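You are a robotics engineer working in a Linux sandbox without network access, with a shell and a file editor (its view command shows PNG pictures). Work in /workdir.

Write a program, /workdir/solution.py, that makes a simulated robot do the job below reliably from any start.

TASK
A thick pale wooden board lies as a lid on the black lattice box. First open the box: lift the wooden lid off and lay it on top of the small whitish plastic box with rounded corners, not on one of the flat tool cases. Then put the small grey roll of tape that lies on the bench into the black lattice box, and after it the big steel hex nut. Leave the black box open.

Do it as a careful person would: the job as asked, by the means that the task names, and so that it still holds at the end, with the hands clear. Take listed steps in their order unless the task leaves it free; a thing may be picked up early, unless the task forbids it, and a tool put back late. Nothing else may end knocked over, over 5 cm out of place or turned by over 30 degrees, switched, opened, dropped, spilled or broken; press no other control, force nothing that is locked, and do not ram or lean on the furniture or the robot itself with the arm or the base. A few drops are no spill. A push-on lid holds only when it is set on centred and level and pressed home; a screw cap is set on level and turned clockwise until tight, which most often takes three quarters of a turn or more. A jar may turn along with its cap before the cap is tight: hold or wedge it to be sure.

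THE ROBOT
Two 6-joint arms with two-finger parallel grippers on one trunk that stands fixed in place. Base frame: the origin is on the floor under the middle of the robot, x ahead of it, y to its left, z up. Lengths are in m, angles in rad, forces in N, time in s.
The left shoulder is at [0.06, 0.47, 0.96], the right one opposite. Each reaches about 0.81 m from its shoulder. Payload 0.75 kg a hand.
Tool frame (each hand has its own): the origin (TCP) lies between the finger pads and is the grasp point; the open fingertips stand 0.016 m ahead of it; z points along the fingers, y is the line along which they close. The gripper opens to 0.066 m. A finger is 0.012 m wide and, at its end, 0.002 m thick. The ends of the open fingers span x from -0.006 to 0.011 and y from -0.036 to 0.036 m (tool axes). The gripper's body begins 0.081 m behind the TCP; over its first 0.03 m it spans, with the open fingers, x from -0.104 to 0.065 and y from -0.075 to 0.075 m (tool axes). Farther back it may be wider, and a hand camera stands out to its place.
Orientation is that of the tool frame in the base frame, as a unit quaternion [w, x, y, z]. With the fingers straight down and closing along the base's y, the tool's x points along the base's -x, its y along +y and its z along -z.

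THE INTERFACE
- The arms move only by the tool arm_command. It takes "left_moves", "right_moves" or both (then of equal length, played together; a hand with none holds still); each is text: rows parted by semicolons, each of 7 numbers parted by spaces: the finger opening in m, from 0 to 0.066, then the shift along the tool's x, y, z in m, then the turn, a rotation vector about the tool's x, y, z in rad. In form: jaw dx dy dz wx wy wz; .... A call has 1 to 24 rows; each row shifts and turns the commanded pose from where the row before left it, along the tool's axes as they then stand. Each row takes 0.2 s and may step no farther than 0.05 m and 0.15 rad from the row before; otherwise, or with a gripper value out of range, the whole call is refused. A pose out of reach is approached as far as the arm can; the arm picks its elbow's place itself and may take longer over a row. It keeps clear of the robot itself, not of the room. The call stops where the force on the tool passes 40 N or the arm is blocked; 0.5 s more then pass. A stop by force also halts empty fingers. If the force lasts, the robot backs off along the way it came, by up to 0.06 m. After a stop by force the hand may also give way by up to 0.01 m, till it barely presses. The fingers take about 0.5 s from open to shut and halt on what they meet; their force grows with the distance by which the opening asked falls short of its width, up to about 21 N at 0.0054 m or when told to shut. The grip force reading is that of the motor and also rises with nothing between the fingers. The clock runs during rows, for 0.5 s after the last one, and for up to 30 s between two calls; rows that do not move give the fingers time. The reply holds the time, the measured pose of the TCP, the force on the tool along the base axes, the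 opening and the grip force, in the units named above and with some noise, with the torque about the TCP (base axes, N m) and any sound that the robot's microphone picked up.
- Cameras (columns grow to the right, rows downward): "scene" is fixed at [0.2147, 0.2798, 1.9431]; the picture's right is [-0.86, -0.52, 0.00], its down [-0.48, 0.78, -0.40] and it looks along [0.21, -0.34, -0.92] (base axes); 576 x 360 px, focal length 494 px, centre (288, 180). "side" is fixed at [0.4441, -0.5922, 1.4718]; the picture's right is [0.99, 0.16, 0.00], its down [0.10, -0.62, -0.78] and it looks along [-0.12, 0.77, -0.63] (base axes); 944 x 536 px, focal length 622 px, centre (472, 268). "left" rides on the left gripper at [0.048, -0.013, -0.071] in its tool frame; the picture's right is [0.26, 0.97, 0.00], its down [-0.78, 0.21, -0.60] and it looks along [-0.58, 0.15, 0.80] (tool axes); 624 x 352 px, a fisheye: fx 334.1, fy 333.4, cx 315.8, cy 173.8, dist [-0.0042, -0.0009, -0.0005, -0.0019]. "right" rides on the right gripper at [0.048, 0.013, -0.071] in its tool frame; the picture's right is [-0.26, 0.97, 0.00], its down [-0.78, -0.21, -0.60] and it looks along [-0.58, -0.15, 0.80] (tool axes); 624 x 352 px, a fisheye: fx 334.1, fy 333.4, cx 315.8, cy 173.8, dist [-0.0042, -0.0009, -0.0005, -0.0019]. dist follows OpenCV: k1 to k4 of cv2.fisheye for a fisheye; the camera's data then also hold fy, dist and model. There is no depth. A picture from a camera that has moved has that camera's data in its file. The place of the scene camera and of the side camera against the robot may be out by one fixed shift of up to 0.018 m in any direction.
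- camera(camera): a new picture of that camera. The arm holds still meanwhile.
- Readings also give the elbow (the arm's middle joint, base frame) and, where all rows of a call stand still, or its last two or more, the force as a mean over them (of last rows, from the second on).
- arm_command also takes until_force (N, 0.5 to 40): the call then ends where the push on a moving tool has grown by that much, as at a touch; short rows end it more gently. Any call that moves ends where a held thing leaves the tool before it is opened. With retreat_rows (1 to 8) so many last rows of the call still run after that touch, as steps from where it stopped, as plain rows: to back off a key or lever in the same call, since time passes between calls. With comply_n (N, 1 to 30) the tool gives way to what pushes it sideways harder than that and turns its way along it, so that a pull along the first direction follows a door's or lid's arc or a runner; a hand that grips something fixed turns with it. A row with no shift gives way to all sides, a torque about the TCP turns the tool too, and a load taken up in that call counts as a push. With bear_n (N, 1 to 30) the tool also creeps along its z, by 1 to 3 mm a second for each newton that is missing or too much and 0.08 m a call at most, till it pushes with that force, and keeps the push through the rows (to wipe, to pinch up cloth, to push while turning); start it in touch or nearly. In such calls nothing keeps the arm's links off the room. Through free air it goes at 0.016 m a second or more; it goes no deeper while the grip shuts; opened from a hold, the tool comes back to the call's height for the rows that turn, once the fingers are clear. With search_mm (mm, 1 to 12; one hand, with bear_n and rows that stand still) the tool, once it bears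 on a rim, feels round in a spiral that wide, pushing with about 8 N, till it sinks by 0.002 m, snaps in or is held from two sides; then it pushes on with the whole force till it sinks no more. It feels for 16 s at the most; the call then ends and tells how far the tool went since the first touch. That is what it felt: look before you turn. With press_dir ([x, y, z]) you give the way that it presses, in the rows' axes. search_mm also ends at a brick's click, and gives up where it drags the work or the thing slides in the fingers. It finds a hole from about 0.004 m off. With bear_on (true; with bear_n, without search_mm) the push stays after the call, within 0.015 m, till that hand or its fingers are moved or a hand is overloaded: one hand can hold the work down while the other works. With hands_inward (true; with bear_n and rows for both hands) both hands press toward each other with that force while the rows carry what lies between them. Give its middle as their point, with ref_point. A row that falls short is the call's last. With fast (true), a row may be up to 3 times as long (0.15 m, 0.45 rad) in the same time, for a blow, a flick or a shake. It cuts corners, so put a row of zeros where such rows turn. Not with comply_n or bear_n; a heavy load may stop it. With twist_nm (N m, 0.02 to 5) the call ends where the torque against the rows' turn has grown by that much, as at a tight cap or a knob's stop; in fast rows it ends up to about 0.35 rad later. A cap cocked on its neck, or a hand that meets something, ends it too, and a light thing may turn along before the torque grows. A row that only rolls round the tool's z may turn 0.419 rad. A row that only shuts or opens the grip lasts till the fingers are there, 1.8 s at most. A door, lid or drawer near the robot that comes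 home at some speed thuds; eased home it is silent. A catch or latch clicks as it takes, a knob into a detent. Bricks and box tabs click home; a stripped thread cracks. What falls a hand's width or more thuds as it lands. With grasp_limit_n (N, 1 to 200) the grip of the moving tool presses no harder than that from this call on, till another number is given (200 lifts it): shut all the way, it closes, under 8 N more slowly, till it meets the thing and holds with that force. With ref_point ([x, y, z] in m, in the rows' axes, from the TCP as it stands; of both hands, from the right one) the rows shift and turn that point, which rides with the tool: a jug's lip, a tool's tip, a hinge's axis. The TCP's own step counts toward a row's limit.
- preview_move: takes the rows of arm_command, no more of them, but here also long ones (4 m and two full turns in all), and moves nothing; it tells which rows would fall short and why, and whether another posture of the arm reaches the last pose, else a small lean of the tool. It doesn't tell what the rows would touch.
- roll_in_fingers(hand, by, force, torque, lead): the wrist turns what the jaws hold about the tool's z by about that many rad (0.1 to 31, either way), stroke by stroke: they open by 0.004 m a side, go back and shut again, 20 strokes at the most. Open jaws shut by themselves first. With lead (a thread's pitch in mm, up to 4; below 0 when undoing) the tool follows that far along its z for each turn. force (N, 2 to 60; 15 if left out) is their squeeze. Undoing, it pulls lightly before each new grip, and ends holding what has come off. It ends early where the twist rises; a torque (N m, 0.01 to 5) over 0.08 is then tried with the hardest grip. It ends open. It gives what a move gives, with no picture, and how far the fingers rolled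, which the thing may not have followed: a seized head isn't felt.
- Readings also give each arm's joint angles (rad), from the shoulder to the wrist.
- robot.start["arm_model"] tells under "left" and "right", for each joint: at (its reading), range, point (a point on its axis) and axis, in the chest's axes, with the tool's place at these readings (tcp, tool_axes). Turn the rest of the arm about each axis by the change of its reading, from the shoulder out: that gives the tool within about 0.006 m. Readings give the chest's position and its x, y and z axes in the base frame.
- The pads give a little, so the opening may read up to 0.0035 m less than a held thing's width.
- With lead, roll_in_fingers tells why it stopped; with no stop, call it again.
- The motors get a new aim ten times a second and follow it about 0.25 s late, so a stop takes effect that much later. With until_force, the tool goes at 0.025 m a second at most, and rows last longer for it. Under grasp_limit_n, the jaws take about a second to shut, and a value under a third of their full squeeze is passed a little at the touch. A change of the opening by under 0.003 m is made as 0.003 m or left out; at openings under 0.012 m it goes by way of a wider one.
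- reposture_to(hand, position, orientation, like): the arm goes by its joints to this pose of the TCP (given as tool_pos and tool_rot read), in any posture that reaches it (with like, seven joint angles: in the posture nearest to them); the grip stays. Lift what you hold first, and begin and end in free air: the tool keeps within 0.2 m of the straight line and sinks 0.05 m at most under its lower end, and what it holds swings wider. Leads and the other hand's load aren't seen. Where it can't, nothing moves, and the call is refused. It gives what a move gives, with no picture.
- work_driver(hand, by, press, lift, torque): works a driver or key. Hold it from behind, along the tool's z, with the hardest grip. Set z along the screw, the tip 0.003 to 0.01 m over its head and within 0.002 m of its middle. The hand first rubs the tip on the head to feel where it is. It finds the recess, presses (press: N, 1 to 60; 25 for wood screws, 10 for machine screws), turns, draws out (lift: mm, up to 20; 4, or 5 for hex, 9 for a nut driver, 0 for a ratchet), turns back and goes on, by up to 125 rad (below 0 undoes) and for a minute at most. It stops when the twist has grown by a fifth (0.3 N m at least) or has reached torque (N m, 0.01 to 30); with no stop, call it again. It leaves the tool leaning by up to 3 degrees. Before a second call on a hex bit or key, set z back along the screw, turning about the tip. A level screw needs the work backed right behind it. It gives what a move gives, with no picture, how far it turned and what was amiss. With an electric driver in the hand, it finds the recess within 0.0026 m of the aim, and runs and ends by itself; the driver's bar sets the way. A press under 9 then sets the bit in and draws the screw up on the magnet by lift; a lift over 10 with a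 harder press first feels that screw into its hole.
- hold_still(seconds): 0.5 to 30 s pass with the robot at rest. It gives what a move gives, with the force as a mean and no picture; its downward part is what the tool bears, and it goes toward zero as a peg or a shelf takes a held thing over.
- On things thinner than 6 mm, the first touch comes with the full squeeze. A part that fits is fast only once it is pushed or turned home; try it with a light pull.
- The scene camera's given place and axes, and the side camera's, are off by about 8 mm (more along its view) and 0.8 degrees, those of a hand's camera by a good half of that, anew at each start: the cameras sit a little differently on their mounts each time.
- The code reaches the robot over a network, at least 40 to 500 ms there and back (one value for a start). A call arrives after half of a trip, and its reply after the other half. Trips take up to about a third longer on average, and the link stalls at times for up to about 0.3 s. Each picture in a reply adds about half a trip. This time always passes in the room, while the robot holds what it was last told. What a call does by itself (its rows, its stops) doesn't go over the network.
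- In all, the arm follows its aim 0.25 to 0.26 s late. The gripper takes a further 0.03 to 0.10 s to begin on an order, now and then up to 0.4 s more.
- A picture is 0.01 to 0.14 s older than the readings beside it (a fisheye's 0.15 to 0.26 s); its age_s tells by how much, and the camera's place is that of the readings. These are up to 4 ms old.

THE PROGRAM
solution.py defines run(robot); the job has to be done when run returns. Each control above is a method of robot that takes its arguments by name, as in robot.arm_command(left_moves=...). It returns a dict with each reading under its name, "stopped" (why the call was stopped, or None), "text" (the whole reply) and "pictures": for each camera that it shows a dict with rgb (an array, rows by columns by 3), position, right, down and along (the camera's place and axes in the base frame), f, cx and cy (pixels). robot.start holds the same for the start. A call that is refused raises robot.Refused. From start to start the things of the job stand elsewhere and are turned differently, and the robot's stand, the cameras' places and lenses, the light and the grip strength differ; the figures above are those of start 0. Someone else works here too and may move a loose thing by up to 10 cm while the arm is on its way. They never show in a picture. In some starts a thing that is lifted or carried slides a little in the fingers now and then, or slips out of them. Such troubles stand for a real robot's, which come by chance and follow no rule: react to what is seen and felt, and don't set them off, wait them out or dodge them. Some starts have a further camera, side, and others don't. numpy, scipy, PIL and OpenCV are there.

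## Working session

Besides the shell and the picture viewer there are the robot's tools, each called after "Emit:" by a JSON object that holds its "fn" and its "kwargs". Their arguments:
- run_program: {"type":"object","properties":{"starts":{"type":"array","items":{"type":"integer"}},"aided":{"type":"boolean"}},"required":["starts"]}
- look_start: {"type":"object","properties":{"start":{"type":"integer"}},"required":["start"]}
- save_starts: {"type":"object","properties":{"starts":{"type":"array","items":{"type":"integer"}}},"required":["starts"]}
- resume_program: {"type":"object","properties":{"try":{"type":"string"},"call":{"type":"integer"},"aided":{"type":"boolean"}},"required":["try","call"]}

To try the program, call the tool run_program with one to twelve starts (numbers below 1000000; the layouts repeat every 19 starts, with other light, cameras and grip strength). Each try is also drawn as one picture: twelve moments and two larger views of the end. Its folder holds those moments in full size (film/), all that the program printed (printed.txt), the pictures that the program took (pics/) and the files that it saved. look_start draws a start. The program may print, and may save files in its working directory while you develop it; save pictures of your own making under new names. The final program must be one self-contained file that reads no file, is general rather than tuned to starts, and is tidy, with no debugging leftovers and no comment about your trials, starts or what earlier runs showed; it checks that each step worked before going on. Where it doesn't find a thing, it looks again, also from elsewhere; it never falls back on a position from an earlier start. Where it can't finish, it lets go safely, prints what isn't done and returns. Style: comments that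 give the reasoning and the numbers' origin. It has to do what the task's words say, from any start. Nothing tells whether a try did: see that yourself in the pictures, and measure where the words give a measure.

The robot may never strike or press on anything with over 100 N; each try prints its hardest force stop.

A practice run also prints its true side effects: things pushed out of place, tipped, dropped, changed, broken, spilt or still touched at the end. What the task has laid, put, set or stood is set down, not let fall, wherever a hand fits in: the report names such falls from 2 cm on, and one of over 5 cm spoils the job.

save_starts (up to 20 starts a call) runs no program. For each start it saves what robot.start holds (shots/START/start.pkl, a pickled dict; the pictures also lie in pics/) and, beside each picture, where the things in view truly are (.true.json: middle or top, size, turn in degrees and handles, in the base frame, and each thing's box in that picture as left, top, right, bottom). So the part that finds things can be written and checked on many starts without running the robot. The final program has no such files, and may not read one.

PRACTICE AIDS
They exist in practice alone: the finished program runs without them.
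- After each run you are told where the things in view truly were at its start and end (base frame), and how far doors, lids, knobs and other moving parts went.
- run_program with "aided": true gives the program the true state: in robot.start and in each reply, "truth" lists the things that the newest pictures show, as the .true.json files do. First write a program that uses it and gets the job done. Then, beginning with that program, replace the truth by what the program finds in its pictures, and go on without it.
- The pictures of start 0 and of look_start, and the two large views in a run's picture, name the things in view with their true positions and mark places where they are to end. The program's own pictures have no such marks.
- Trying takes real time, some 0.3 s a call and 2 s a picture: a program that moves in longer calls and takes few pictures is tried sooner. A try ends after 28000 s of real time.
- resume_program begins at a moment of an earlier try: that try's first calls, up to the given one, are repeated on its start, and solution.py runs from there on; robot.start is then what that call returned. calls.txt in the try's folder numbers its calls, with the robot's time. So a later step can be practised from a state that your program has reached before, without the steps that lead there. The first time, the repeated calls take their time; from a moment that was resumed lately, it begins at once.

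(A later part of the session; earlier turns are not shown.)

```bash
cd /workdir/dev; cat mk.sh; wc -l p*.py; cat p1_arm.py
```

```text
#!/bin/sh
cd /workdir/dev; cat p1_arm.py p2_see.py p3_things.py p4_plan.py p5_job.py > final.py
if [ "$1" = final ]; then cp final.py ../solution.py; else cat final.py dbg2.py > ../solution.py; fi
python -m py_compile ../solution.py && wc -l final.py
   272 p1_arm.py
   253 p1_old.py
   126 p2_old.py
   132 p2_see.py
   224 p3_things.py
   219 p4_old.py
   254 p4_plan.py
   542 p5_job.py
   478 p5_old.py
   355 p5_old2.py
  2855 total
import copy

import cv2
import numpy as np
from scipy.spatial.transform import Rotation

UP = np.array([0.0, 0.0, 1.0])
OPEN = 0.066    # widest finger opening
TIP = 0.016     # the fingertips stand this far ahead of the TCP


def unit(azimuth):
    return np.array([np.cos(azimuth), np.sin(azimuth), 0.0])


def turn(vector):
    return Rotation.from_rotvec(vector).as_matrix()


def turn_of(matrix):
    return Rotation.from_matrix(matrix).as_rotvec()


def tool_axes(azimuth, tilt, roll=0.0):
    """Fingers tilted from straight down toward an azimuth, then rolled about themselves."""
    return turn([0, 0, azimuth]) @ turn([0, -tilt, 0]) @ np.diag([-1.0, 1, -1]) @ turn([0, 0, roll])


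# ---------------------------------------------------------------- the arms

# Link lengths and joint ranges of robot.start["arm_model"].
SHOULDER = {"left": np.array([0.06, 0.47, 0.96]), "right": np.array([0.06, -0.47, 0.96])}
UPPER_ARM = np.array([0.05955, 0.0, 0.3])
FOREARM, HAND = 0.3, 0.1997
# From shoulder to wrist it is 0.606 m at most. The straighter the elbow, the larger the force that its
# friction reads as: about 35 N at the first distance, and more than the robot's 40 N stop at the second.
EASY_STRETCH, STRETCH = 0.56, 0.585
JOINT_LOW = np.array([-3.04, -1.8, 0.05, -3.04, -1.82, -3.04])
JOINT_HIGH = np.array([3.04, 1.21, 3.09, 3.04, 2.19, 3.04])
JOINT_MARGIN = np.array([0.14, 0.06, 0.17, 0.18, 0.07, 0.14])   # for offset, sag and corrections
FLANGE = np.array([[0, 0, 1.0], [0, 1, 0], [-1, 0, 0]])


def forward(side, q):
    """TCP and tool axes at these joint angles."""
    axes = turn([0, 0, q[0]]) @ turn([0, q[1], 0])
    place = SHOULDER[side] + axes @ UPPER_ARM
    axes = axes @ turn([0, q[2] - np.pi / 2, 0])
    place = place + FOREARM * axes[:, 0]
    axes = axes @ turn([q[3], 0, 0]) @ turn([0, q[4], 0]) @ turn([q[5], 0, 0])
    return place + HAND * axes[:, 0], axes @ FLANGE


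def inverse(side, place, axes, bend=None):
    """Joint angles (elbow up) for a pose, and whether it is well within reach.

    Unless bend gives its sign, the wrist is bent down for a steep hand and up for a level one;
    that keeps the forearm's roll in the middle of its range.
    """
    bend = np.copysign(1, -0.3 - axes[2, 2] if bend is None else bend)
    wrist = place - HAND * axes[:, 2] - SHOULDER[side]
    upper, full = np.linalg.norm(UPPER_ARM), np.linalg.norm(wrist)
    span = np.clip(full, 0.03, upper + FOREARM - 0.003)
    waist = np.arctan2(wrist[1], wrist[0])
    rise = np.arctan2(wrist[2], np.hypot(*wrist[:2]))
    upper_rise = rise + np.arccos((upper**2 + span**2 - FOREARM**2) / (2 * upper * span))
    fore_rise = rise - np.arccos((FOREARM**2 + span**2 - upper**2) / (2 * FOREARM * span))
    shoulder = np.arctan2(UPPER_ARM[2], UPPER_ARM[0]) - upper_rise
    m = (turn([0, 0, waist]) @ turn([0, -fore_rise, 0])).T @ axes @ FLANGE.T
    q = np.array([waist, shoulder, np.pi / 2 - shoulder - fore_rise, np.arctan2(bend * m[1, 0], -bend * m[2, 0]),
                  bend * np.arccos(np.clip(m[0, 0], -1, 1)), np.arctan2(bend * m[0, 1], bend * m[0, 2])])
    # With the wrist almost straight, the least turn of the hand would spin the forearm.
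    return q, bool(full < STRETCH and abs(q[4]) > 0.2 and np.all(np.minimum(q - JOINT_LOW, JOINT_HIGH - q) > JOINT_MARGIN))


def stretch(side, place, axes):
    """Distance from shoulder to wrist."""
    return np.linalg.norm(place - HAND * axes[:, 2] - SHOULDER[side])


def posed(side, q, axes):
    """The pose with waist, shoulder and elbow at these angles and the hand in these axes."""
    place, own = forward(side, np.r_[q, 0, 0, 0])
    return place + HAND * (axes[:, 2] - own[:, 2]), axes


def leaned(side, place, axes):
    """The pose with the fingers leant outward just as far as it takes to reach it with ease."""
    axis = np.cross(place - SHOULDER[side], UP)
    tries = [turn(angle * axis / np.linalg.norm(axis)) @ axes for angle in np.arange(0, 1.0, 0.04)]
    return place, min(tries, key=lambda tried: max(stretch(side, place, tried), EASY_STRETCH)
                      + (not inverse(side, place, tried)[1]))


class Arm:
    """One arm, led along straight lines.

    Weight and friction leave each soft joint off its command, by a centimetre and more at the
    fingers. So each joint is commanded ahead by its sag, and by its friction on the side that it
    is turning to. Both are learnt anew from every move through free air. The joints also stand
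    some degrees off their readings; place, axes, q and all goals are net of these offsets.
    """

    FRICTION = np.array([3, 18, 6, 2, 4, 3]) * 1e-3     # rad; rather too little than too much
    SLACK = np.array([2, 2, 3, 6, 6, 10]) * 1e-3        # rad that make about 1 mm at the fingers

    def __init__(self, robot, side):
        self.robot, self.side = robot, side
        self.jaw = OPEN
        self.offset, self.sag, self.friction = np.zeros(6), np.zeros(6), self.FRICTION.copy()
        self.read(robot.start)
        self.take_over()

    def read(self, reply):
        self.reply = reply
        self.opening = reply[self.side + "_opening"]
        self.reading = (np.array(reply[self.side + "_tool_pos"], float),
                        Rotation.from_quat(np.roll(reply[self.side + "_tool_rot"], -1)).as_matrix())
        self.q = inverse(self.side, *self.reading, reply[self.side + "_joint angles"][5])[0] + self.offset
        told, true = forward(self.side, self.q - self.offset), forward(self.side, self.q)
        self.place, self.axes = self.reading[0] + true[0] - told[0], true[1] @ told[1].T @ self.reading[1]

    def take_over(self):
        """At the start and after a stop, the robot's aim is the pose that it reads."""
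        self.aim, self.goal = self.reading, (self.place, self.axes)
        self.sense = np.zeros(6)

    def correct(self, change):
        """Take the joints' offsets as so much larger."""
        self.offset = self.offset + change
        self.goal = forward(self.side, inverse(self.side, *self.goal)[0] + change)
        self.read(self.reply)

    def send(self, poses, **options):
        """Play these commanded poses as rows; False if the robot stopped on the way."""
        for first in range(0, len(poses), 24):
            rows = []
            for place, axes in poses[first:first + 24]:
                back = self.aim[1].T
                rows.append([self.jaw, *(back @ (place - self.aim[0])), *turn_of(back @ axes)])
                self.aim = (place, axes)
            text = "; ".join(" ".join("%.6f" % v for v in row) for row in rows)
            self.read(self.robot.arm_command(**{self.side + "_moves": text}, **options))
            if self.reply["stopped"] or any("reach" in key for key in self.reply):
                print("%s arm stopped: %s" % (self.side, self.reply["stopped"] or "out of reach"))
                self.take_over()
                return False
        return True

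    def way(self, stations, step, swing):
        """Joint angles along straight lines through the stations, easing in and out of each."""
        angles, last = [], self.goal
        for place, axes in stations:
            q0, q1 = inverse(self.side, *last, self.q[4])[0], inverse(self.side, place, axes, self.q[4])[0]
            count = int(1.5 * max(np.linalg.norm(place - last[0]) / step, np.abs(q1 - q0).max() / swing)) + 1
            small = turn_of(last[1].T @ axes)
            for u in eased(count):
                # In a wide turn the hand turns as the joints would, which keeps the wrist in its ranges.
                between = (last[1] @ turn(u * small) if np.abs(q1 - q0)[3:].max() < 1.0
                           else forward(self.side, q0 + u * (q1 - q0))[1])
                angles.append(inverse(self.side, last[0] + u * (place - last[0]), between, self.q[4])[0])
            last = place, axes
        return angles

    def move(self, *stations, step=0.04, swing=0.13, free=True):
        """Go through the stations (TCP, axes), with rows of about step m and swing rad at most."""
        if inverse(self.side, *stations[0])[0][4] * self.q[4] < 0 and not self.reposture(*stations[0]):
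            return False
        return self.follow(self.way(stations, step, swing), stations[-1], step, free)

    def reposture(self, place, axes):
        """Go by the joints to a pose for which the wrist bends to its other side; rows cannot pass there."""
        # The robot does not always find a way; then it is asked for one to a pose a little higher.
        for higher in (0, 0.01, 0.02, 0.04, 0.06, 0.08):
            order = inverse(self.side, place + higher * UP, axes)[0] - self.offset + self.sag
            aim = forward(self.side, order)
            # It counts a seventh, locked joint, and the left arm's waist and rolls the other way round.
            like = np.insert(order * ([-1, 1, 1, -1, 1, -1] if self.side == "left" else 1), 2, 0)
            try:
                self.read(self.robot.reposture_to(
                    hand=self.side, position=aim[0].tolist(), like=like.tolist(),
                    orientation=np.roll(Rotation.from_matrix(aim[1]).as_quat(), 1).tolist()))
            except self.robot.Refused:
                continue
            self.take_over()
            self.aim = self.aim if self.reply["stopped"] else aim
            return not self.reply["stopped"]
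        return False

    def follow(self, angles, goal, step, free):
        before = self.q.copy() if free else inverse(self.side, *self.goal)[0]
        poses, old_sense, turned = [], self.sense.copy(), np.zeros(6, bool)
        for q in angles:
            turning = np.abs(q - before) > self.SLACK
            self.sense[turning], before[turning] = np.sign(q - before)[turning], q[turning]
            turned |= turning
            order = q - self.offset + self.sag + self.sense * self.friction
            pose = forward(self.side, np.clip(order, JOINT_LOW, JOINT_HIGH))
            poses += split(poses[-1] if poses else self.aim, pose, max(1.2 * step, 0.012))
        self.goal = goal
        if not self.send(poses + poses[-1:]):
            return False
        if free:
            # What is missing after a joint has turned round may be friction as well as sag.
            missing = np.clip(angles[-1] - self.q, -0.03, 0.03) * turned * (JOINT_LOW < order) * (order < JOINT_HIGH)
            friction = np.clip(self.friction + 0.4 * missing * self.sense * (self.sense != old_sense),
                               0.5 * self.FRICTION, 1.6 * self.FRICTION)
            self.sag = np.clip(self.sag + missing - (friction - self.friction) * self.sense, -0.07, 0.07)
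            self.friction = friction
        return True

    def bend(self, change, axes, swing=0.04, free=True):
        """Turn waist, shoulder and elbow by so much from where they are; the hand takes these axes."""
        start, spin, first = self.q.copy(), turn_of(self.axes.T @ axes), self.axes
        self.goal = (self.place, self.axes)
        # A joint that stands still is left in the middle of its friction, where it reads as no force.
        self.sense[1:3] = 0
        poses = [posed(self.side, start[:3] + u * np.asarray(change), first @ turn(u * spin))
                 for u in eased(int(1.5 * max(np.abs(change).max(), 0.7 * np.linalg.norm(spin)) / swing) + 2)]
        return self.follow([inverse(self.side, *pose)[0] for pose in poses], poses[-1], 0.04, free)

    def reach_out(self, place, axes):
        """Take a heavy load to a pose farther out, or to a point under it; False if it is not got there.

        Out there the shoulder can hold the load and lower it, but not raise it. And when shoulder
        and elbow turn together, their friction reads as a force that stops the arm. So the elbow
        lifts the load outward, the shoulder lets it down again, and so on by turns.
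        """
        goal = inverse(self.side, place, axes)[0]
        if goal[2] > self.q[2] + 0.06:
            # The elbow alone would drop the load on its way inward; there the shoulder can raise it.
            return self.move((place, axes), step=0.02) and self.settle(0.006, 1)
        for _ in range(10):
            share = 1 / np.ceil(abs(goal[2] - self.q[2]) / 0.22 + 1e-6)
            if abs(goal[2] - self.q[2]) > 0.006:
                self.bend([0, 0, share * (goal[2] - self.q[2])], self.goal[1])
            radius = np.linalg.norm((self.place - HAND * self.axes[:, 2] - SHOULDER[self.side])[:2])
            self.bend([share * (goal[0] - self.q[0]), max(self.place[2] - place[2], 0) / radius, 0],
                      self.axes @ turn(share * turn_of(self.axes.T @ axes)))
            if np.linalg.norm((self.place - place)[:2]) < 0.004 and self.place[2] < place[2] + 0.006:
                return True
        return False

    def lower(self, height, axes):
        """Let a load down by the shoulder alone, till the TCP is at this height with these axes."""
        wrist = self.place - HAND * self.axes[:, 2]
        drop = wrist[2] + HAND * axes[2, 2] - height
        return self.bend([0, drop / np.linalg.norm((wrist - SHOULDER[self.side])[:2]), 0], axes, 0.015, False)

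    def settle(self, within=0.0025, tries=3):
        """Repeat the last goal, with what was just learnt, till the reading agrees with it."""
        for _ in range(tries):
            if np.linalg.norm(self.place - self.goal[0]) < within:
                break
            if not self.move(self.goal, step=0.01):
                return False
        return True

    def grip(self, jaw, **options):
        self.jaw = jaw
        return self.send([self.aim] * 3, **options)


def eased(count):
    return 0.5 - 0.5 * np.cos(np.arange(1, count + 1) * np.pi / count)


def split(start, end, step):
    """Poses from start to end, in steps within what a row allows (0.05 m, 0.15 rad)."""
    shift, spin = end[0] - start[0], turn_of(start[1].T @ end[1])
    count = int(max(np.linalg.norm(shift) / min(step, 0.049), np.linalg.norm(spin) / 0.147)) + 1
    return [(start[0] + u * shift, start[1] @ turn(u * spin)) for u in np.arange(1, count + 1) / count]
```

```bash
cd /workdir/dev; cat p2_see.py
```

```text
# ---------------------------------------------------------------- pictures

class View:
    """A picture (as Lab colours) with the camera that took it."""

    def __init__(self, picture):
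        self.picture = picture
        self.eye = np.array(picture["position"], float)
        self.axes = np.array([picture["right"], picture["down"], picture["along"]], float)
        rgb = cv2.GaussianBlur(picture["rgb"].astype(np.float32) / 255, (0, 0), 0.7)
        self.lab = cv2.cvtColor(rgb, cv2.COLOR_RGB2Lab)
        self.clear = np.zeros(rgb.shape[:2], np.uint8)     # 1 where nothing known is in the way
        self.clear[2:-2, 2:-2] = 1

    def pixels(self, points):
        p, c = self.picture, (points - self.eye) @ self.axes.T
        if p.get("model") == "fisheye":
            radius = np.hypot(c[..., 0], c[..., 1]) + 1e-9
            angle = np.minimum(np.arctan2(radius, c[..., 2]), 1.5)
            scale = angle * np.polyval([*p["dist"][::-1], 1], angle**2) / radius
        else:
            scale = 1 / np.maximum(c[..., 2], 1e-3)
        return c[..., :2] * scale[..., None] * [p["f"], p.get("fy", p["f"])] + [p["cx"] - 0.5, p["cy"] - 0.5]

    def colours(self, pixels):
        return lookup(self.lab, pixels)

    def sees(self, pixels):
        return lookup(self.clear, pixels, cv2.INTER_NEAREST) > 0

    def cover(self, corners):
        """Mark the picture as hidden by the convex body with these corners."""
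        rim = silhouette(corners, self.eye)
        points = along_edges(rim, np.roll(rim, -1, 0), 0.006)[0]
        outline = [self.pixels(points).round().astype(np.int32)]
        cv2.fillPoly(self.clear, outline, 0)
        cv2.polylines(self.clear, outline, True, 0, 5)


def lookup(image, pixels, how=cv2.INTER_LINEAR):
    grid = pixels.astype(np.float32).reshape(len(pixels), -1, 2)
    return cv2.remap(image, grid, None, how).reshape(pixels.shape[:-1] + image.shape[2:])


def silhouette(corners, eye):
    """Those corners of a convex body that outline it for this eye, clockwise as seen."""
    rays = corners - eye
    rays /= np.linalg.norm(rays, axis=1)[:, None]
    ahead = rays.mean(0) / np.linalg.norm(rays.mean(0))
    across = np.linalg.svd(ahead[None])[2][1]
    flat = rays @ np.array([across, np.cross(ahead, across)]).T / np.maximum(rays @ ahead, 0.02)[:, None]
    return corners[cv2.convexHull(flat.astype(np.float32), returnPoints=False)[:, 0]]


def along_edges(starts, ends, spacing):
    """Points spread along these edges, and the edges' directions there."""
    lengths = np.linalg.norm(ends - starts, axis=1) + 1e-9
    total = np.cumsum(lengths)
    marks = np.arange(spacing / 2, total[-1], spacing)
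    edge = np.searchsorted(total, marks)
    directions = (ends - starts)[edge] / lengths[edge, None]
    return ends[edge] - directions * (total[edge] - marks)[:, None], directions


def match_edges(view, edges, place, numbers, contrast):
    """Find the few numbers for which a model's edges lie on edges of the picture.

    place(numbers) gives the model's position and axes, where each number is expected to be 0 give
    or take 1; edges(eye) gives points and directions of the edges that show from an eye in the
    model's frame. The search sets out from the given numbers.
    Each round reads the contrast across every edge point, some pixels to both sides,
    and then tries thousands of changes of the numbers against that table, closing in on the best.
    Returns the numbers, their covariance, the mean edge score (0 to 1) and the share of edge in view.
    """
    random, count = np.random.default_rng(0), len(numbers)
    same = np.eye(count)
    for narrowing in (1, 0.4, 0.15, 0):
        position, axes = place(numbers)
        points, directions = edges((view.eye - position) @ axes)
        pixels = view.pixels(position + points @ axes.T)
        tangent = view.pixels(position + (points + 1e-4 * directions) @ axes.T) - pixels
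        tangent /= np.linalg.norm(tangent, axis=1)[:, None] + 1e-12
        outward = tangent[:, ::-1] * [1, -1]
        slopes = np.array([100 * ((view.pixels(position + points @ axes.T) - pixels) * outward).sum(1)
                           for position, axes in map(place, numbers + 0.01 * same)])
        shown = view.sees(pixels)
        if shown.sum() < 8:
            return numbers, same, 0.0, 0.0
        reach = int(max(narrowing * min(2.2 * np.linalg.norm(slopes[:, shown], axis=0).mean(), 70), 4))
        if reach == 4 and 0 < narrowing < 1:
            continue
        probes = pixels[:, None] + np.arange(-reach - 2, reach + 2.1, 0.5)[:, None] * outward[:, None]
        seen = view.sees(probes)
        seen = seen[:, :-4] & seen[:, 4:]
        used = seen.any(1) | shown
        probes, tangent, slopes, seen = probes[used], tangent[used], slopes[:, used], seen[used]
        colours = sum(view.colours(probes + k * tangent[:, None]) for k in (-1.5, 0, 1.5)) / 3
        strength = contrast(colours[:, :-4], colours[:, 4:]).astype(np.float32) * seen
        # Strong edges count alike, yet keep their peak; hidden places count as a weak edge.
        table = strength / (cv2.dilate(strength, np.ones((1, 9))) + 4.0)
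        table[~seen] = 0.25
        rows, mean, leverage = np.arange(len(table)), np.zeros(count), slopes @ slopes.T / len(table)
        scatter = np.linalg.inv(same + leverage * (1.5 / reach)**2)
        for _ in range(12):
            blur = np.sqrt(np.trace(scatter @ leverage))
            soft = cv2.GaussianBlur(table, (0, 1), max(0.25 * blur, 0.3) * 2)
            tries = mean + random.standard_normal((2000, count)) @ np.linalg.cholesky(scatter).T
            columns = np.clip(2 * (tries @ slopes + reach) + 0.5, 0, table.shape[1] - 1).astype(int)
            value = soft[rows, columns].mean(1) - 0.004 * ((numbers + tries)**2).sum(1)
            best = tries[np.argsort(value)[-40:]]
            mean, scatter = best.mean(0), 0.75 * np.cov(best.T) + 0.25 * scatter
        # What the edges cannot tell goes back to 0; together they tell their place to about 0.25 pixel.
        covariance = np.linalg.inv(same + leverage / 0.25**2)
        numbers = (same - covariance) @ (numbers + mean)
    columns = np.clip(2 * (mean @ slopes + reach) + 0.5, 0, table.shape[1] - 1).astype(int)
    score = (table[rows, columns] * seen[rows, columns]).sum() / max(seen[rows, columns].sum(), 1)
    return numbers, covariance, score, shown.mean()


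def guesses(count):
    """Where searches for so many numbers set out; clutter can catch a single one."""
    return np.r_[np.zeros((1, count)), 1.4 * np.random.default_rng(0).standard_normal((14, count))]


def any_contrast(inside, outside):
    return np.linalg.norm((outside - inside) * [1, 1.5, 1.5], axis=-1)


def dark_inside(inside, outside):
    return np.maximum(outside[..., 0] - inside[..., 0], 0)
```

```bash
cd /workdir/dev; cat p3_things.py p4_plan.py
```

```text
# ---------------------------------------------------------------- the things and their looks

BENCH = 0.81    # height of the bench top
FLOOR = 0.004   # thickness of the black box's floor


def ring(radius, height, count=24):
    angles = 2 * np.pi * np.arange(count) / count
    return np.c_[radius * np.cos(angles), radius * np.sin(angles), np.full(count, height)]


def rectangle(half_x, half_y, height, rounding=0.0):
    """Outline at a height, counter-clockwise from above like a ring."""
    arc = np.linspace(0, np.pi / 2, 4) if rounding else [0.0]
    return np.array([[sx * (half_x - rounding), sy * (half_y - rounding), height] + rounding * unit(a + k * np.pi / 2)
                     for k, (sx, sy) in enumerate([(1, 1), (-1, 1), (-1, -1), (1, -1)]) for a in arc])


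def block(half_x, half_y, half_z):
    return np.r_[rectangle(half_x, half_y, half_z), rectangle(half_x, half_y, -half_z)]


def loops(outlines, spacing):
    """Edge points of closed outlines, each clockwise as seen round the side that counts as inside."""
    return along_edges(np.concatenate(outlines), np.concatenate([np.roll(o, -1, 0) for o in outlines]), spacing)


def paler_inside(inside, outside):
    """Pale wood is lighter and less red than the bench, and yellower than white paper."""
    return np.maximum(np.maximum((outside - inside) @ [-1, 1, 0], (inside - outside)[..., 2] * (outside[..., 0] > 75)), 0)


def yellower_inside(inside, outside):
    return np.maximum(inside[..., 2] - outside[..., 2], 0) + 0.2 * any_contrast(inside, outside)


def greyer_inside(inside, outside):
    return np.maximum((outside - inside) @ [-0.4, 1, 1], 0)


def finger_inside(inside, outside):
    """The fingers are darker than L 40; their hollows, darker still, must not count as edges."""
    return np.maximum(outside[..., 0] - np.maximum(inside[..., 0], 40), 0)


def finger_corners(opening, sign):
    """A finger as a wedge in tool axes, from its tip to 0.06 m behind (read off the hand cameras)."""
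    inner = opening / 2
    return np.array([[0.009, inner, TIP], [-0.0013, inner, TIP], [0.019, inner + 0.033, TIP - 0.06],
                     [-0.0227, inner + 0.0058, TIP - 0.06], [0.026, inner + 0.0058, TIP - 0.06],
                     [-0.0227, inner + 0.033, TIP - 0.06]]) * [1, sign, 1]


def finger_edges(opening):
    starts, ends = [], []
    for sign in (1, -1):
        a, b, c, d = finger_corners(opening, sign)[:4]
        chain = np.array([b + (d - b) * 2 / 3, b, a, a + (c - a) * 2 / 3])[::sign]
        starts += list(chain[:-1])
        ends += list(chain[1:])
    return along_edges(np.array(starts), np.array(ends), 0.0015)


BOARD = block(0.08, 0.07, 0.02)
BASKET = block(0.10, 0.07, 0.045)


class Kind:
    """What one sort of thing looks like, in a frame at its middle."""

    def __init__(self, name, body, face, contrast, period, hole=None, outlined=None):
        self.name, self.body, self.contrast = name, body, contrast
        self.period = period        # it looks the same again after this turn; 0 if round
        self.half = np.abs(body).max(0)
        self.face = [face[::-1]] + ([] if hole is None else [hole])     # level outlines seen from above
        self.outlined = outlined    # corners of the part whose silhouette is matched instead
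        self.spacing = self.half[0] / 14

    def edges(self, eye):
        return loops(self.face if self.outlined is None else [silhouette(self.outlined, eye)], self.spacing)


class Beside(Kind):
    """The board as a hand at its own height sees it: its outline and the upright edge nearest the eye."""

    def edges(self, eye):
        points, directions = super().edges(eye)
        if np.any(np.abs(eye[:2]) < self.half[:2] + 0.005):
            return points, directions
        ends = np.r_[np.sign(eye[:2]) * (self.half[:2] - 0.001), 0] + np.outer([-1, 1], self.half[2] * UP)
        # Either face may be the brighter one, so the edge is taken in both directions.
        upright = along_edges(ends, ends[::-1], self.spacing / 2)
        return np.r_[points, upright[0]], np.r_[directions, upright[1]]


BEVELLED = np.r_[block(0.078, 0.068, 0.02), block(0.08, 0.068, 0.018), block(0.078, 0.07, 0.018)]
LID = np.r_[rectangle(0.067, 0.052, 0.0135), rectangle(0.065, 0.05, 0.032, 0.013),
            rectangle(0.061, 0.046, 0.041, 0.009), rectangle(0.052, 0.037, 0.045)]
board = Kind("board", BOARD, BOARD[:4], paler_inside, np.pi)
board_side = Beside("board", BOARD, BOARD[:4], yellower_inside, np.pi, outlined=BEVELLED)
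basket = Kind("black box", BASKET, rectangle(0.102, 0.072, 0.02), dark_inside, np.pi, outlined=BASKET)
white = Kind("white box", block(0.065, 0.05, 0.045), rectangle(0.067, 0.052, 0.026, 0.008), greyer_inside, np.pi, outlined=LID)
tape = Kind("tape", np.r_[ring(0.03, 0.0175), ring(0.03, -0.0175)], ring(0.03, 0.0175), greyer_inside, 0,
            hole=ring(0.02, 0.0175))
nut = Kind("nut", np.r_[ring(0.015, 0.0065, 6), ring(0.015, -0.0065, 6)], ring(0.015, 0.0065, 6), greyer_inside,
           np.pi / 3, hole=ring(0.006, 0.0065))


def candidates(view, kind, height, low, high, count):
    """The likeliest (x, y, yaw) of a thing with its middle at this height, between two corners.

    The picture is laid flat on the plane of the thing's face, where that has its true size and
    shape whatever the camera, and the outline is tried at every place and turn.
    """
    cell = 0.001 if kind is nut else 0.002
    pad = int(np.hypot(*kind.half[:2]) / cell) + 3
    xs, ys = (np.arange(a - pad * cell, b + pad * cell, cell) for a, b in zip(low, high))
    grid = np.stack(np.meshgrid(xs, ys, [height + kind.face[0][0, 2]], indexing="ij"), -1)[:, :, 0]
    pixels = view.pixels(grid)
    flat, seen = view.colours(pixels), view.sees(pixels)
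    maps = []
    for k in range(16):
        step = np.round(2.3 * unit(k * np.pi / 8)[:2]).astype(int)
        contrast = kind.contrast(np.roll(flat, step, (0, 1)), np.roll(flat, -step, (0, 1))).astype(np.float32)
        known = np.roll(seen, step, (0, 1)) & np.roll(seen, -step, (0, 1))
        maps.append(np.where(known, contrast / (contrast + 8), 0.25).astype(np.float32))
    points, directions = loops(kind.face, 2.5 * kind.spacing)
    facing = np.arctan2(directions[:, 0], -directions[:, 1])
    best = np.zeros((len(xs) - 2 * pad, len(ys) - 2 * pad), np.float32)
    best_yaw = best.copy()
    for yaw in np.arange(0, kind.period + 1e-3, 2 * cell / np.hypot(*kind.half[:2])):
        total = np.zeros_like(best)
        for (i, j), angle in zip(np.round((points @ turn([0, 0, yaw]).T)[:, :2] / cell).astype(int) + pad, facing + yaw):
            total += maps[round(angle * 8 / np.pi) % 16][i:i + best.shape[0], j:j + best.shape[1]]
        best_yaw[total > best] = yaw
        best = np.maximum(best, total)
    found = []
    for _ in range(count):
        i, j = np.unravel_index(best.argmax(), best.shape)
        found.append((xs[i + pad], ys[j + pad], best_yaw[i, j], best[i, j] / len(points)))
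        cv2.circle(best, (int(j), int(i)), int(0.6 * kind.half[1] / cell), 0, -1)
    return found


class Thing:
    """One thing at a place."""

    def __init__(self, kind, place, axes, score=0.0, share=0.0):
        self.kind, self.place, self.score, self.share = kind, np.array(place, float), score, share
        self.axes = axes if np.ndim(axes) else turn([0, 0, axes])
        self.yaw = np.arctan2(self.axes[1, 0], self.axes[0, 0])

    def corners(self):
        return self.place + self.kind.body @ self.axes.T

    def local(self, point):
        return (point - self.place) @ self.axes

    def is_at(self, other, within=0.02):
        return other.kind is self.kind and np.linalg.norm(other.place - self.place) < within

    def moved(self, shift, rotation=np.eye(3)):
        """The thing turned about the origin of its frame, then shifted."""
        return Thing(self.kind, shift + rotation @ self.place, rotation @ self.axes, self.score, self.share)


def fit(view, guess, shift, rise, yaw, tilt, pivot=None):
    """The thing as the picture has it, near a guess that is unsure by so many m and rad (about a pivot)."""
    pivot = guess.place if pivot is None else pivot

    def place(numbers):
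        turned = turn(numbers[3:] * [tilt, tilt, yaw])
        return pivot + turned @ (guess.place - pivot) + numbers[:3] * [shift, shift, rise], turned @ guess.axes

    numbers, _, score, share = match_edges(view, guess.kind.edges, place, np.zeros(6), guess.kind.contrast)
    return Thing(guess.kind, *place(numbers), score, share)


def at_height(view, thing, height):
    """The thing slid along the line of sight to its known height, and laid level."""
    ray = thing.place - view.eye
    return Thing(thing.kind, view.eye + ray * (height - view.eye[2]) / ray[2], thing.yaw, thing.score, thing.share)


def face_colours(view, thing, scale):
    """Colours on the thing's face outline, drawn at this scale round its middle."""
    points = loops(thing.kind.face[:1], thing.kind.spacing)[0] * [scale, scale, 1]
    pixels = view.pixels(thing.place + points @ thing.axes.T)
    return view.colours(pixels)[view.sees(pixels)]


def unlikeness(view, thing):
    """What counts against a find whose outline fits: the wrong colour, or print on a plain face.

    All but the black box are pale (L over 60), and all but the lid grey (chroma under 8), unlike
    the bench and tool handles. The lid and the white box have plain tops, with dark specks of
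    0.45 in L at most, unlike a leaflet of their size.
    """
    face = np.concatenate([loops(thing.kind.face[:1], thing.kind.spacing)[0] * [scale, scale, 1]
                           for scale in ((0.8,) if len(thing.kind.face) > 1 else (0.15, 0.3, 0.45, 0.6, 0.75))])
    pixels = view.pixels(thing.place + face @ thing.axes.T)
    pixels = pixels[view.sees(pixels)]
    if thing.kind is basket or not len(pixels):
        return 0.0
    specks = lookup(cv2.morphologyEx(view.lab[..., 0], cv2.MORPH_BLACKHAT, np.ones((5, 5))), pixels).mean()
    colour = np.median(view.colours(pixels), axis=0)
    return (0.15 * (colour[0] < 45 or (thing.kind is not board and np.hypot(*colour[1:]) > 11))
            + (thing.kind in (board, white)) * np.interp(specks, [0.45, 0.85], [0, 0.15]))


def locate(view, kind, height, low, high, expected=None):
    """Things of a kind with their middle at about this height, between two corners; the likeliest first.

    The score joins that of the flat search with that of the fit, where hidden edges count as weak.
    """
    rough = [Thing(kind, [x, y, height], yaw, score) for x, y, yaw, score in candidates(view, kind, height, low, high, 5)]
    found = []
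    for guess in rough + ([Thing(kind, expected.place, expected.yaw, 0.6)] if expected else []):
        thing = fit(view, guess, 0.005, 0.008, 0.3 if kind is nut else 0.07, 0.01)
        thing.score = (guess.score + thing.score * thing.share + 0.25 * (1 - thing.share)) / 2
        found.append(thing)
    return sorted(found, key=lambda thing: -thing.score)


# ---------------------------------------------------------------- room for the hand

def surface(low, high, spacing=0.012):
    """Points over the faces of a box."""
    lines = [np.linspace(a, b, int((b - a) / spacing) + 2) for a, b in zip(low, high)]
    grid = np.stack(np.meshgrid(*lines), -1).reshape(-1, 3)
    return grid[np.any((grid == low) | (grid == high), axis=1)]


# The left gripper in tool axes, within the bounds given for it: finger rail, motor and wrist, the
# big camera with its bracket, and the small camera.
GRIPPER = np.concatenate([surface([-0.022, -0.075, -0.105], [0.022, 0.075, -0.078]),
                          surface([-0.035, -0.035, -0.22], [0.035, 0.035, -0.105], 0.025),
                          surface([-0.104, -0.025, -0.14], [-0.06, 0.025, -0.083], 0.015),
                          surface([-0.06, -0.015, -0.13], [-0.022, 0.015, -0.1], 0.015),
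                          surface([0.03, -0.024, -0.09], [0.065, -0.002, -0.066])])
PAD = np.array([0.004, 0.0, 0.0])   # middle of the pads, in tool axes


def finger(opening, sign, count=13):
    corners = finger_corners(opening, sign)
    return np.concatenate([np.linspace(corners[tip], corners[root], count)
                           for tip, root in ((0, 2), (0, 4), (1, 3), (1, 5))])


def fingers(opening):
    return np.r_[finger(opening, 1), finger(opening, -1)]


def room(points, boxes):
    """Least distance from the points to the boxes (middle, axes, half size); below 0 inside one."""
    least = 1.0
    for place, axes, half in boxes:
        out = np.abs((points - place) @ axes) - half
        least = min(least, (np.linalg.norm(np.maximum(out, 0), axis=1) + np.minimum(out.max(1), 0)).min())
    return least


def short(value, wanted):
    return max(wanted - value, 0.0)


def solids(*things):
    return [(t.place, t.axes, t.kind.half) for t in things if t is not None]


def walls(box):
    """The four walls of the open black box, which are 0.005 m thick."""
    return [(box.place + box.axes @ (sign * np.array(middle)), box.axes, np.array(half)) for sign in (1, -1)
            for middle, half in (([0.099, 0, 0], [0.004, 0.07, 0.045]), ([0, 0.069, 0], [0.1, 0.004, 0.045]))]


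def beyond(axes, *places):
    """Cost of these places for the left arm: none in easy reach, 1 or more out of reach."""
    return sum((not inverse("left", place, axes)[1]) + short(EASY_STRETCH, stretch("left", place, axes))
               for place in places)


def search(rate, low, high, count=500):
    """The plan that costs least, of those that rate(numbers) gives for numbers between low and high.

    Many random tries are followed by closer ones round the best. None if all are out of reach.
    """
    random = np.random.default_rng(0)
    tries, ranked = random.uniform(low, high, (count, len(low))), []
    for width in (0.1, 0.05, 0.03, 0.015, 0.007, 0):
        ranked = sorted(ranked + [(*rate(*numbers), numbers) for numbers in tries], key=lambda r: r[0])[:12]
        tries = np.repeat([r[2] for r in ranked], count // 36, 0)
        tries = np.clip(tries + width * np.subtract(high, low) * random.standard_normal(tries.shape), low, high)
    return ranked[0][1] if ranked[0][0] < 1 else None


# ---------------------------------------------------------------- plans (costs are in m, or worth so many)

def plan_push(lid, along):
    """The way on which both open fingers of the left hand push the lid along: (travel, TCP, axes).

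    Two contacts side by side keep the lid square. A steep finger hooks best, so the hand leans no
    more than the reach asks for. It comes upright as it pushes, so that the elbow stands still.
    """
    outward, across = np.arctan2(-along[1], -along[0]), np.cross(UP, along)
    pair = [finger(OPEN, sign, 61) for sign in (1, -1)]

    def touching(tilt, lean, aside, dip):
        axes = turn(lean * along) @ tool_axes(outward, tilt)
        top = dip + np.mean([(points @ axes[2]).min() for points in pair])
        for _ in range(3):
            under = [points[points @ axes[2] <= top] @ axes.T for points in pair]
            touches = [points[np.argmax(points @ along)] for points in under]
            line = touches[0] - touches[1]
            axes = turn(UP * np.arctan(line @ along / (line @ across))) @ axes
        place = lid.place - board.half[1] * along + aside * across - np.mean(touches, 0)
        return np.r_[place[:2], lid.place[2] + board.half[2] - top], axes

    def rate(tilt, lean, aside, dip):
        place, axes = touching(tilt, lean, aside, dip)
        return (beyond(axes, place, place - 0.06 * axes[:, 2]) + 0.05 * tilt + 0.04 * abs(lean) + 20 * aside**2
                + 0.8 * (0.022 - dip) + short(room(place + GRIPPER @ axes.T, solids(lid)), 0.01)), (tilt, lean, aside, dip)

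    numbers = search(rate, [0.3, -0.25, -0.02, 0.015], [0.8, 0.25, 0.02, 0.022], 200)
    if numbers is None:
        return None
    way, span = [], stretch("left", *touching(*numbers))
    for tilt in numbers[0] + np.arange(0.1, -0.65, -0.005):
        place, axes = touching(tilt, *numbers[1:])
        wrist = place - HAND * axes[:, 2] - SHOULDER["left"]
        travel = -wrist @ along - np.sqrt(max((wrist @ along)**2 - wrist @ wrist + span**2, 0))
        way.append((travel, place + travel * along, axes))
    return way


def pinch_axes(azimuth, droop):
    """Fingers above and below the lid. They droop a little, so that the rail clears the clutter."""
    return tool_axes(azimuth, np.pi / 2 - droop, np.pi / 2)


def heading(axes):
    """Azimuth in which the fingers point."""
    return np.arctan2(axes[1, 2], axes[0, 2])


def plan_pinch(lid, box, others, laying):
    """Pose of the hand round the lid's overhang, and the level step that leads in to it.

    The fingers point at the lid's middle. Its weight prises them apart by the ratio of that lever
    to the length of pad on the lid (0.032 m at most), so they go in as far as the box lets them.
    The lid should come to lie square to the bench when the hand has turned to the azimuth of laying.
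    """
    tips = fingers(OPEN)
    hand = np.r_[GRIPPER, tips]

    def rate(azimuth, droop, lever, slant):
        axes, ahead = pinch_axes(azimuth, droop), unit(azimuth)
        place = lid.place - (lever + TIP) * ahead - axes @ PAD
        depth = (board.half[:2] / np.maximum(np.abs(ahead @ lid.axes)[:2], 1e-6)).min() - lever
        # The way in begins where the fingers are clear of the lid's outline.
        inward = unit(azimuth + slant)
        outside = (np.abs((place + tips @ axes.T - lid.place - np.arange(0, 0.1, 0.002)[:, None, None] * inward) @ lid.axes)
                   - board.half)[..., :2].max(2).min(1) > 0.018
        step = (0.002 * np.argmax(outside) if outside.any() else 0.2) * inward
        swept = np.concatenate([place - u * step + hand @ axes.T for u in (0, 0.5, 1)])
        return (beyond(axes, place, place - step, place + 0.1 * UP)
                + 0.01 * lever / np.clip(depth, 0.001, 0.032) + 0.3 * short(depth, 0.034)
                + 3 * short(room(swept, solids(box)), 0.009) + short(room(swept, solids(*others)), 0.014)
                + 3 * short(room(place + GRIPPER @ axes.T, solids(lid)), 0.01)
                + 0.5 * short(LIFTING - 0.04, leverage(place, axes)) + 0.03 * droop + 0.005 * abs(slant)
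                + 0.006 * abs(np.sin(2 * (lid.yaw + laying - azimuth)))), (place, axes, step)

    return search(rate, [-1.8, 0.1, 0.041, -0.8], [0.4, 0.2, 0.08, 0.8], 500)


LIFTING = 0.47


def leverage(place, axes):
    wrist = (place - HAND * axes[:, 2] - SHOULDER["left"])[:2]
    return (wrist + 0.11 * axes[:2, 2]) @ wrist / np.linalg.norm(wrist)


def plan_laying(hold, stand, box, smalls):
    """Pose of the hand that lays the lid (hold: its pose in tool axes) on the white box.

    The lower finger has to stay beside the white box, which keeps the lid a little off its middle;
    the lid's own middle must stay well within the flat of the top, 0.104 by 0.074 m.
    Tall cartons line the back and the right end of the bench, so the lid juts out that way as
    little as it can. It is also kept from the black box and the small things, to leave room there.
    """
    columns = [(place, axes, half + 0.2 * UP) for place, axes, half in solids(box, *smalls)]
    outline = along_edges(BOARD[:4], np.roll(BOARD[:4], -1, 0), 0.008)[0] @ hold.axes.T + hold.place
    # The lower finger opens down past the rim of the white box's own lid; a touch would drag that box along.
    lower, skirt = finger(OPEN, -1), [(stand.place, stand.axes, np.array([0.067, 0.052, 0.2]))]
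    clutter = BENCH + 0.036     # rags, gloves and tools lie no higher

    def rate(azimuth, droop, x, y):
        level, axes = pinch_axes(azimuth, 0), pinch_axes(azimuth, droop)
        place = stand.place + stand.axes @ [x, y, white.half[2] + board.half[2]] - level @ hold.place
        lid, body = place + outline @ level.T, place + GRIPPER @ axes.T
        jut = (lid - stand.place) * [1, -1, 0]
        return (beyond(axes, place, place - 0.06 * unit(azimuth)) + beyond(level, place + 0.07 * UP)
                + np.hypot(x, y) + 3 * short(min(0.052 - abs(x), 0.037 - abs(y)), 0.018)
                + 5 * short(room(place + lower @ axes.T, skirt), 0.006)
                + 0.4 * short(0.062, jut[:, 0].max()) + 0.6 * short(0.088, jut[:, 1].max())
                + 3 * short(room(np.r_[body, body - 0.04 * unit(azimuth)], solids(box, *smalls)), 0.008)
                + short(body[:, 2].min(), clutter + 0.008) + 0.03 * droop + 0.4 * short(0.55, stretch("left", place, axes))
                + 3 * short(room(lid, columns[:1]), 0.014)
                + sum(weight * short(room(lid, [column]), 0.035)
                      for column, weight in zip(columns, (0.2, 0.3, 1.2)))), (place, axes)

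    return search(rate, [-1.6, 0.06, -0.04, -0.03], [0.6, 0.14, 0.04, 0.03], 700)


def room_by_tape(points, roll):
    """Least distance from the points to the tape's wall, which is 0.01 m thick at a radius of 0.025 m."""
    local = points - roll.place
    return room(np.c_[np.hypot(*local.T[:2]) - 0.025, local[:, 2]], [(0, np.eye(2), [0.005, tape.half[2]])])


def plan_grip(thing, boxes, cluttered):
    """Pose of the left hand on the tape (by its wall) or the nut (across two flats), and the opening.

    The choice is for room round the hand on its way in, an upright hand, and bare bench under
    the fingers; cluttered(points) tells what share of some places is not bare.
    """
    # One finger goes down the tape's hole, so the hand aims near its top. The nut is 0.026 m across.
    opening, radius, height, deepest, most = ((0.034, 0.023, 0.013, 0.018, 0.6) if thing.kind is tape
                                              else (0.044, 0, 0, 0.004, 0.8))
    hand = np.r_[GRIPPER, fingers(opening)]
    swept = np.concatenate([hand - back * UP for back in (0, 0.03, 0.06, 0.1)])
    tips = np.r_[finger(opening, 1, 31), finger(opening, -1, 31)]

    def rate(azimuth, side, tilt, lean, share):
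        closing = unit(azimuth)
        spot = thing.place + np.sign(side) * radius * closing + height * UP
        axes = turn(tilt * closing) @ np.c_[np.cross(closing, -UP), closing, -UP] @ turn([lean, 0, 0])
        # The tips end this far beyond that spot; slanting ones have a lower corner.
        ahead = (share * deepest - 0.004 * abs(np.sin(tilt)) - 0.012 * abs(lean)) / np.cos(tilt)
        place = spot - axes @ (PAD + (TIP - ahead) * UP)
        if thing.kind is tape:
            awkward = 2.5 * short(room_by_tape(place + tips @ axes.T, thing), 0.006)
        else:
            # Pads that meet the nut's flats a little askew turn it square as they shut.
            askew = abs((azimuth - thing.yaw) % (np.pi / 3) - np.pi / 6)
            awkward = 0.02 * askew + 0.1 * short(0.25, askew)
        clear = min(room(place + swept @ axes.T, boxes), (place + GRIPPER @ axes.T)[:, 2].min() - BENCH - 0.012)
        return (beyond(axes, place + 0.01 * UP) + 3 * short(clear, 0.007) + 0.7 * short(clear, 0.02)
                + 0.012 * abs(tilt) + 0.05 * abs(lean) + awkward + 0.02 * (1 - share)
                + 0.008 * short(1.6, abs(inverse("left", place, axes)[0][5]))
                + 0.012 * cluttered(spot - height * UP + np.outer([-1.1, -0.8, -0.5, 0.5, 0.8, 1.1], opening * closing))
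                ), (place, axes, opening)

    return search(rate, [-np.pi, -1, -most, -0.27, 0.6 if thing.kind is tape else 1], [np.pi, 1, most, 0.27, 1], 1500)


def plan_setting(hold, gripped, opening, box, boxes):
    """Pose of the left hand that stands what it holds on the floor of the black box.

    The hand keeps the slant that it gripped with where there is room, so that the thing lands flat.
    """
    hand = np.r_[GRIPPER, fingers(opening), hold.corners()]
    floor = box.place[2] - basket.half[2] + FLOOR

    def rate(x, y, spin, tip_x, tip_y):
        axes = turn([tip_x, tip_y, 0]) @ turn(spin * UP) @ gripped
        place = box.place + box.axes @ [x, y, 0] - axes @ hold.place
        place[2] = floor - (hold.corners() @ axes[2]).min()
        clear = room(place + hand @ axes.T, walls(box) + boxes)
        # The tape goes toward one end, which leaves the other for the nut.
        return (beyond(axes, place + 0.01 * UP) + 3 * short(clear, 0.008) + short(clear, 0.016)
                + (0.03 if hold.kind is tape else 0.015) * np.hypot(tip_x, tip_y)
                + 0.003 * abs(inverse("left", place, axes)[0][5]) - (hold.kind is tape) * 0.15 * abs(x)), (place, axes)

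    return search(rate, [-0.055, -0.025, -np.pi, -0.6, -0.6], [0.055, 0.025, np.pi, 0.6, 0.6], 900)
```

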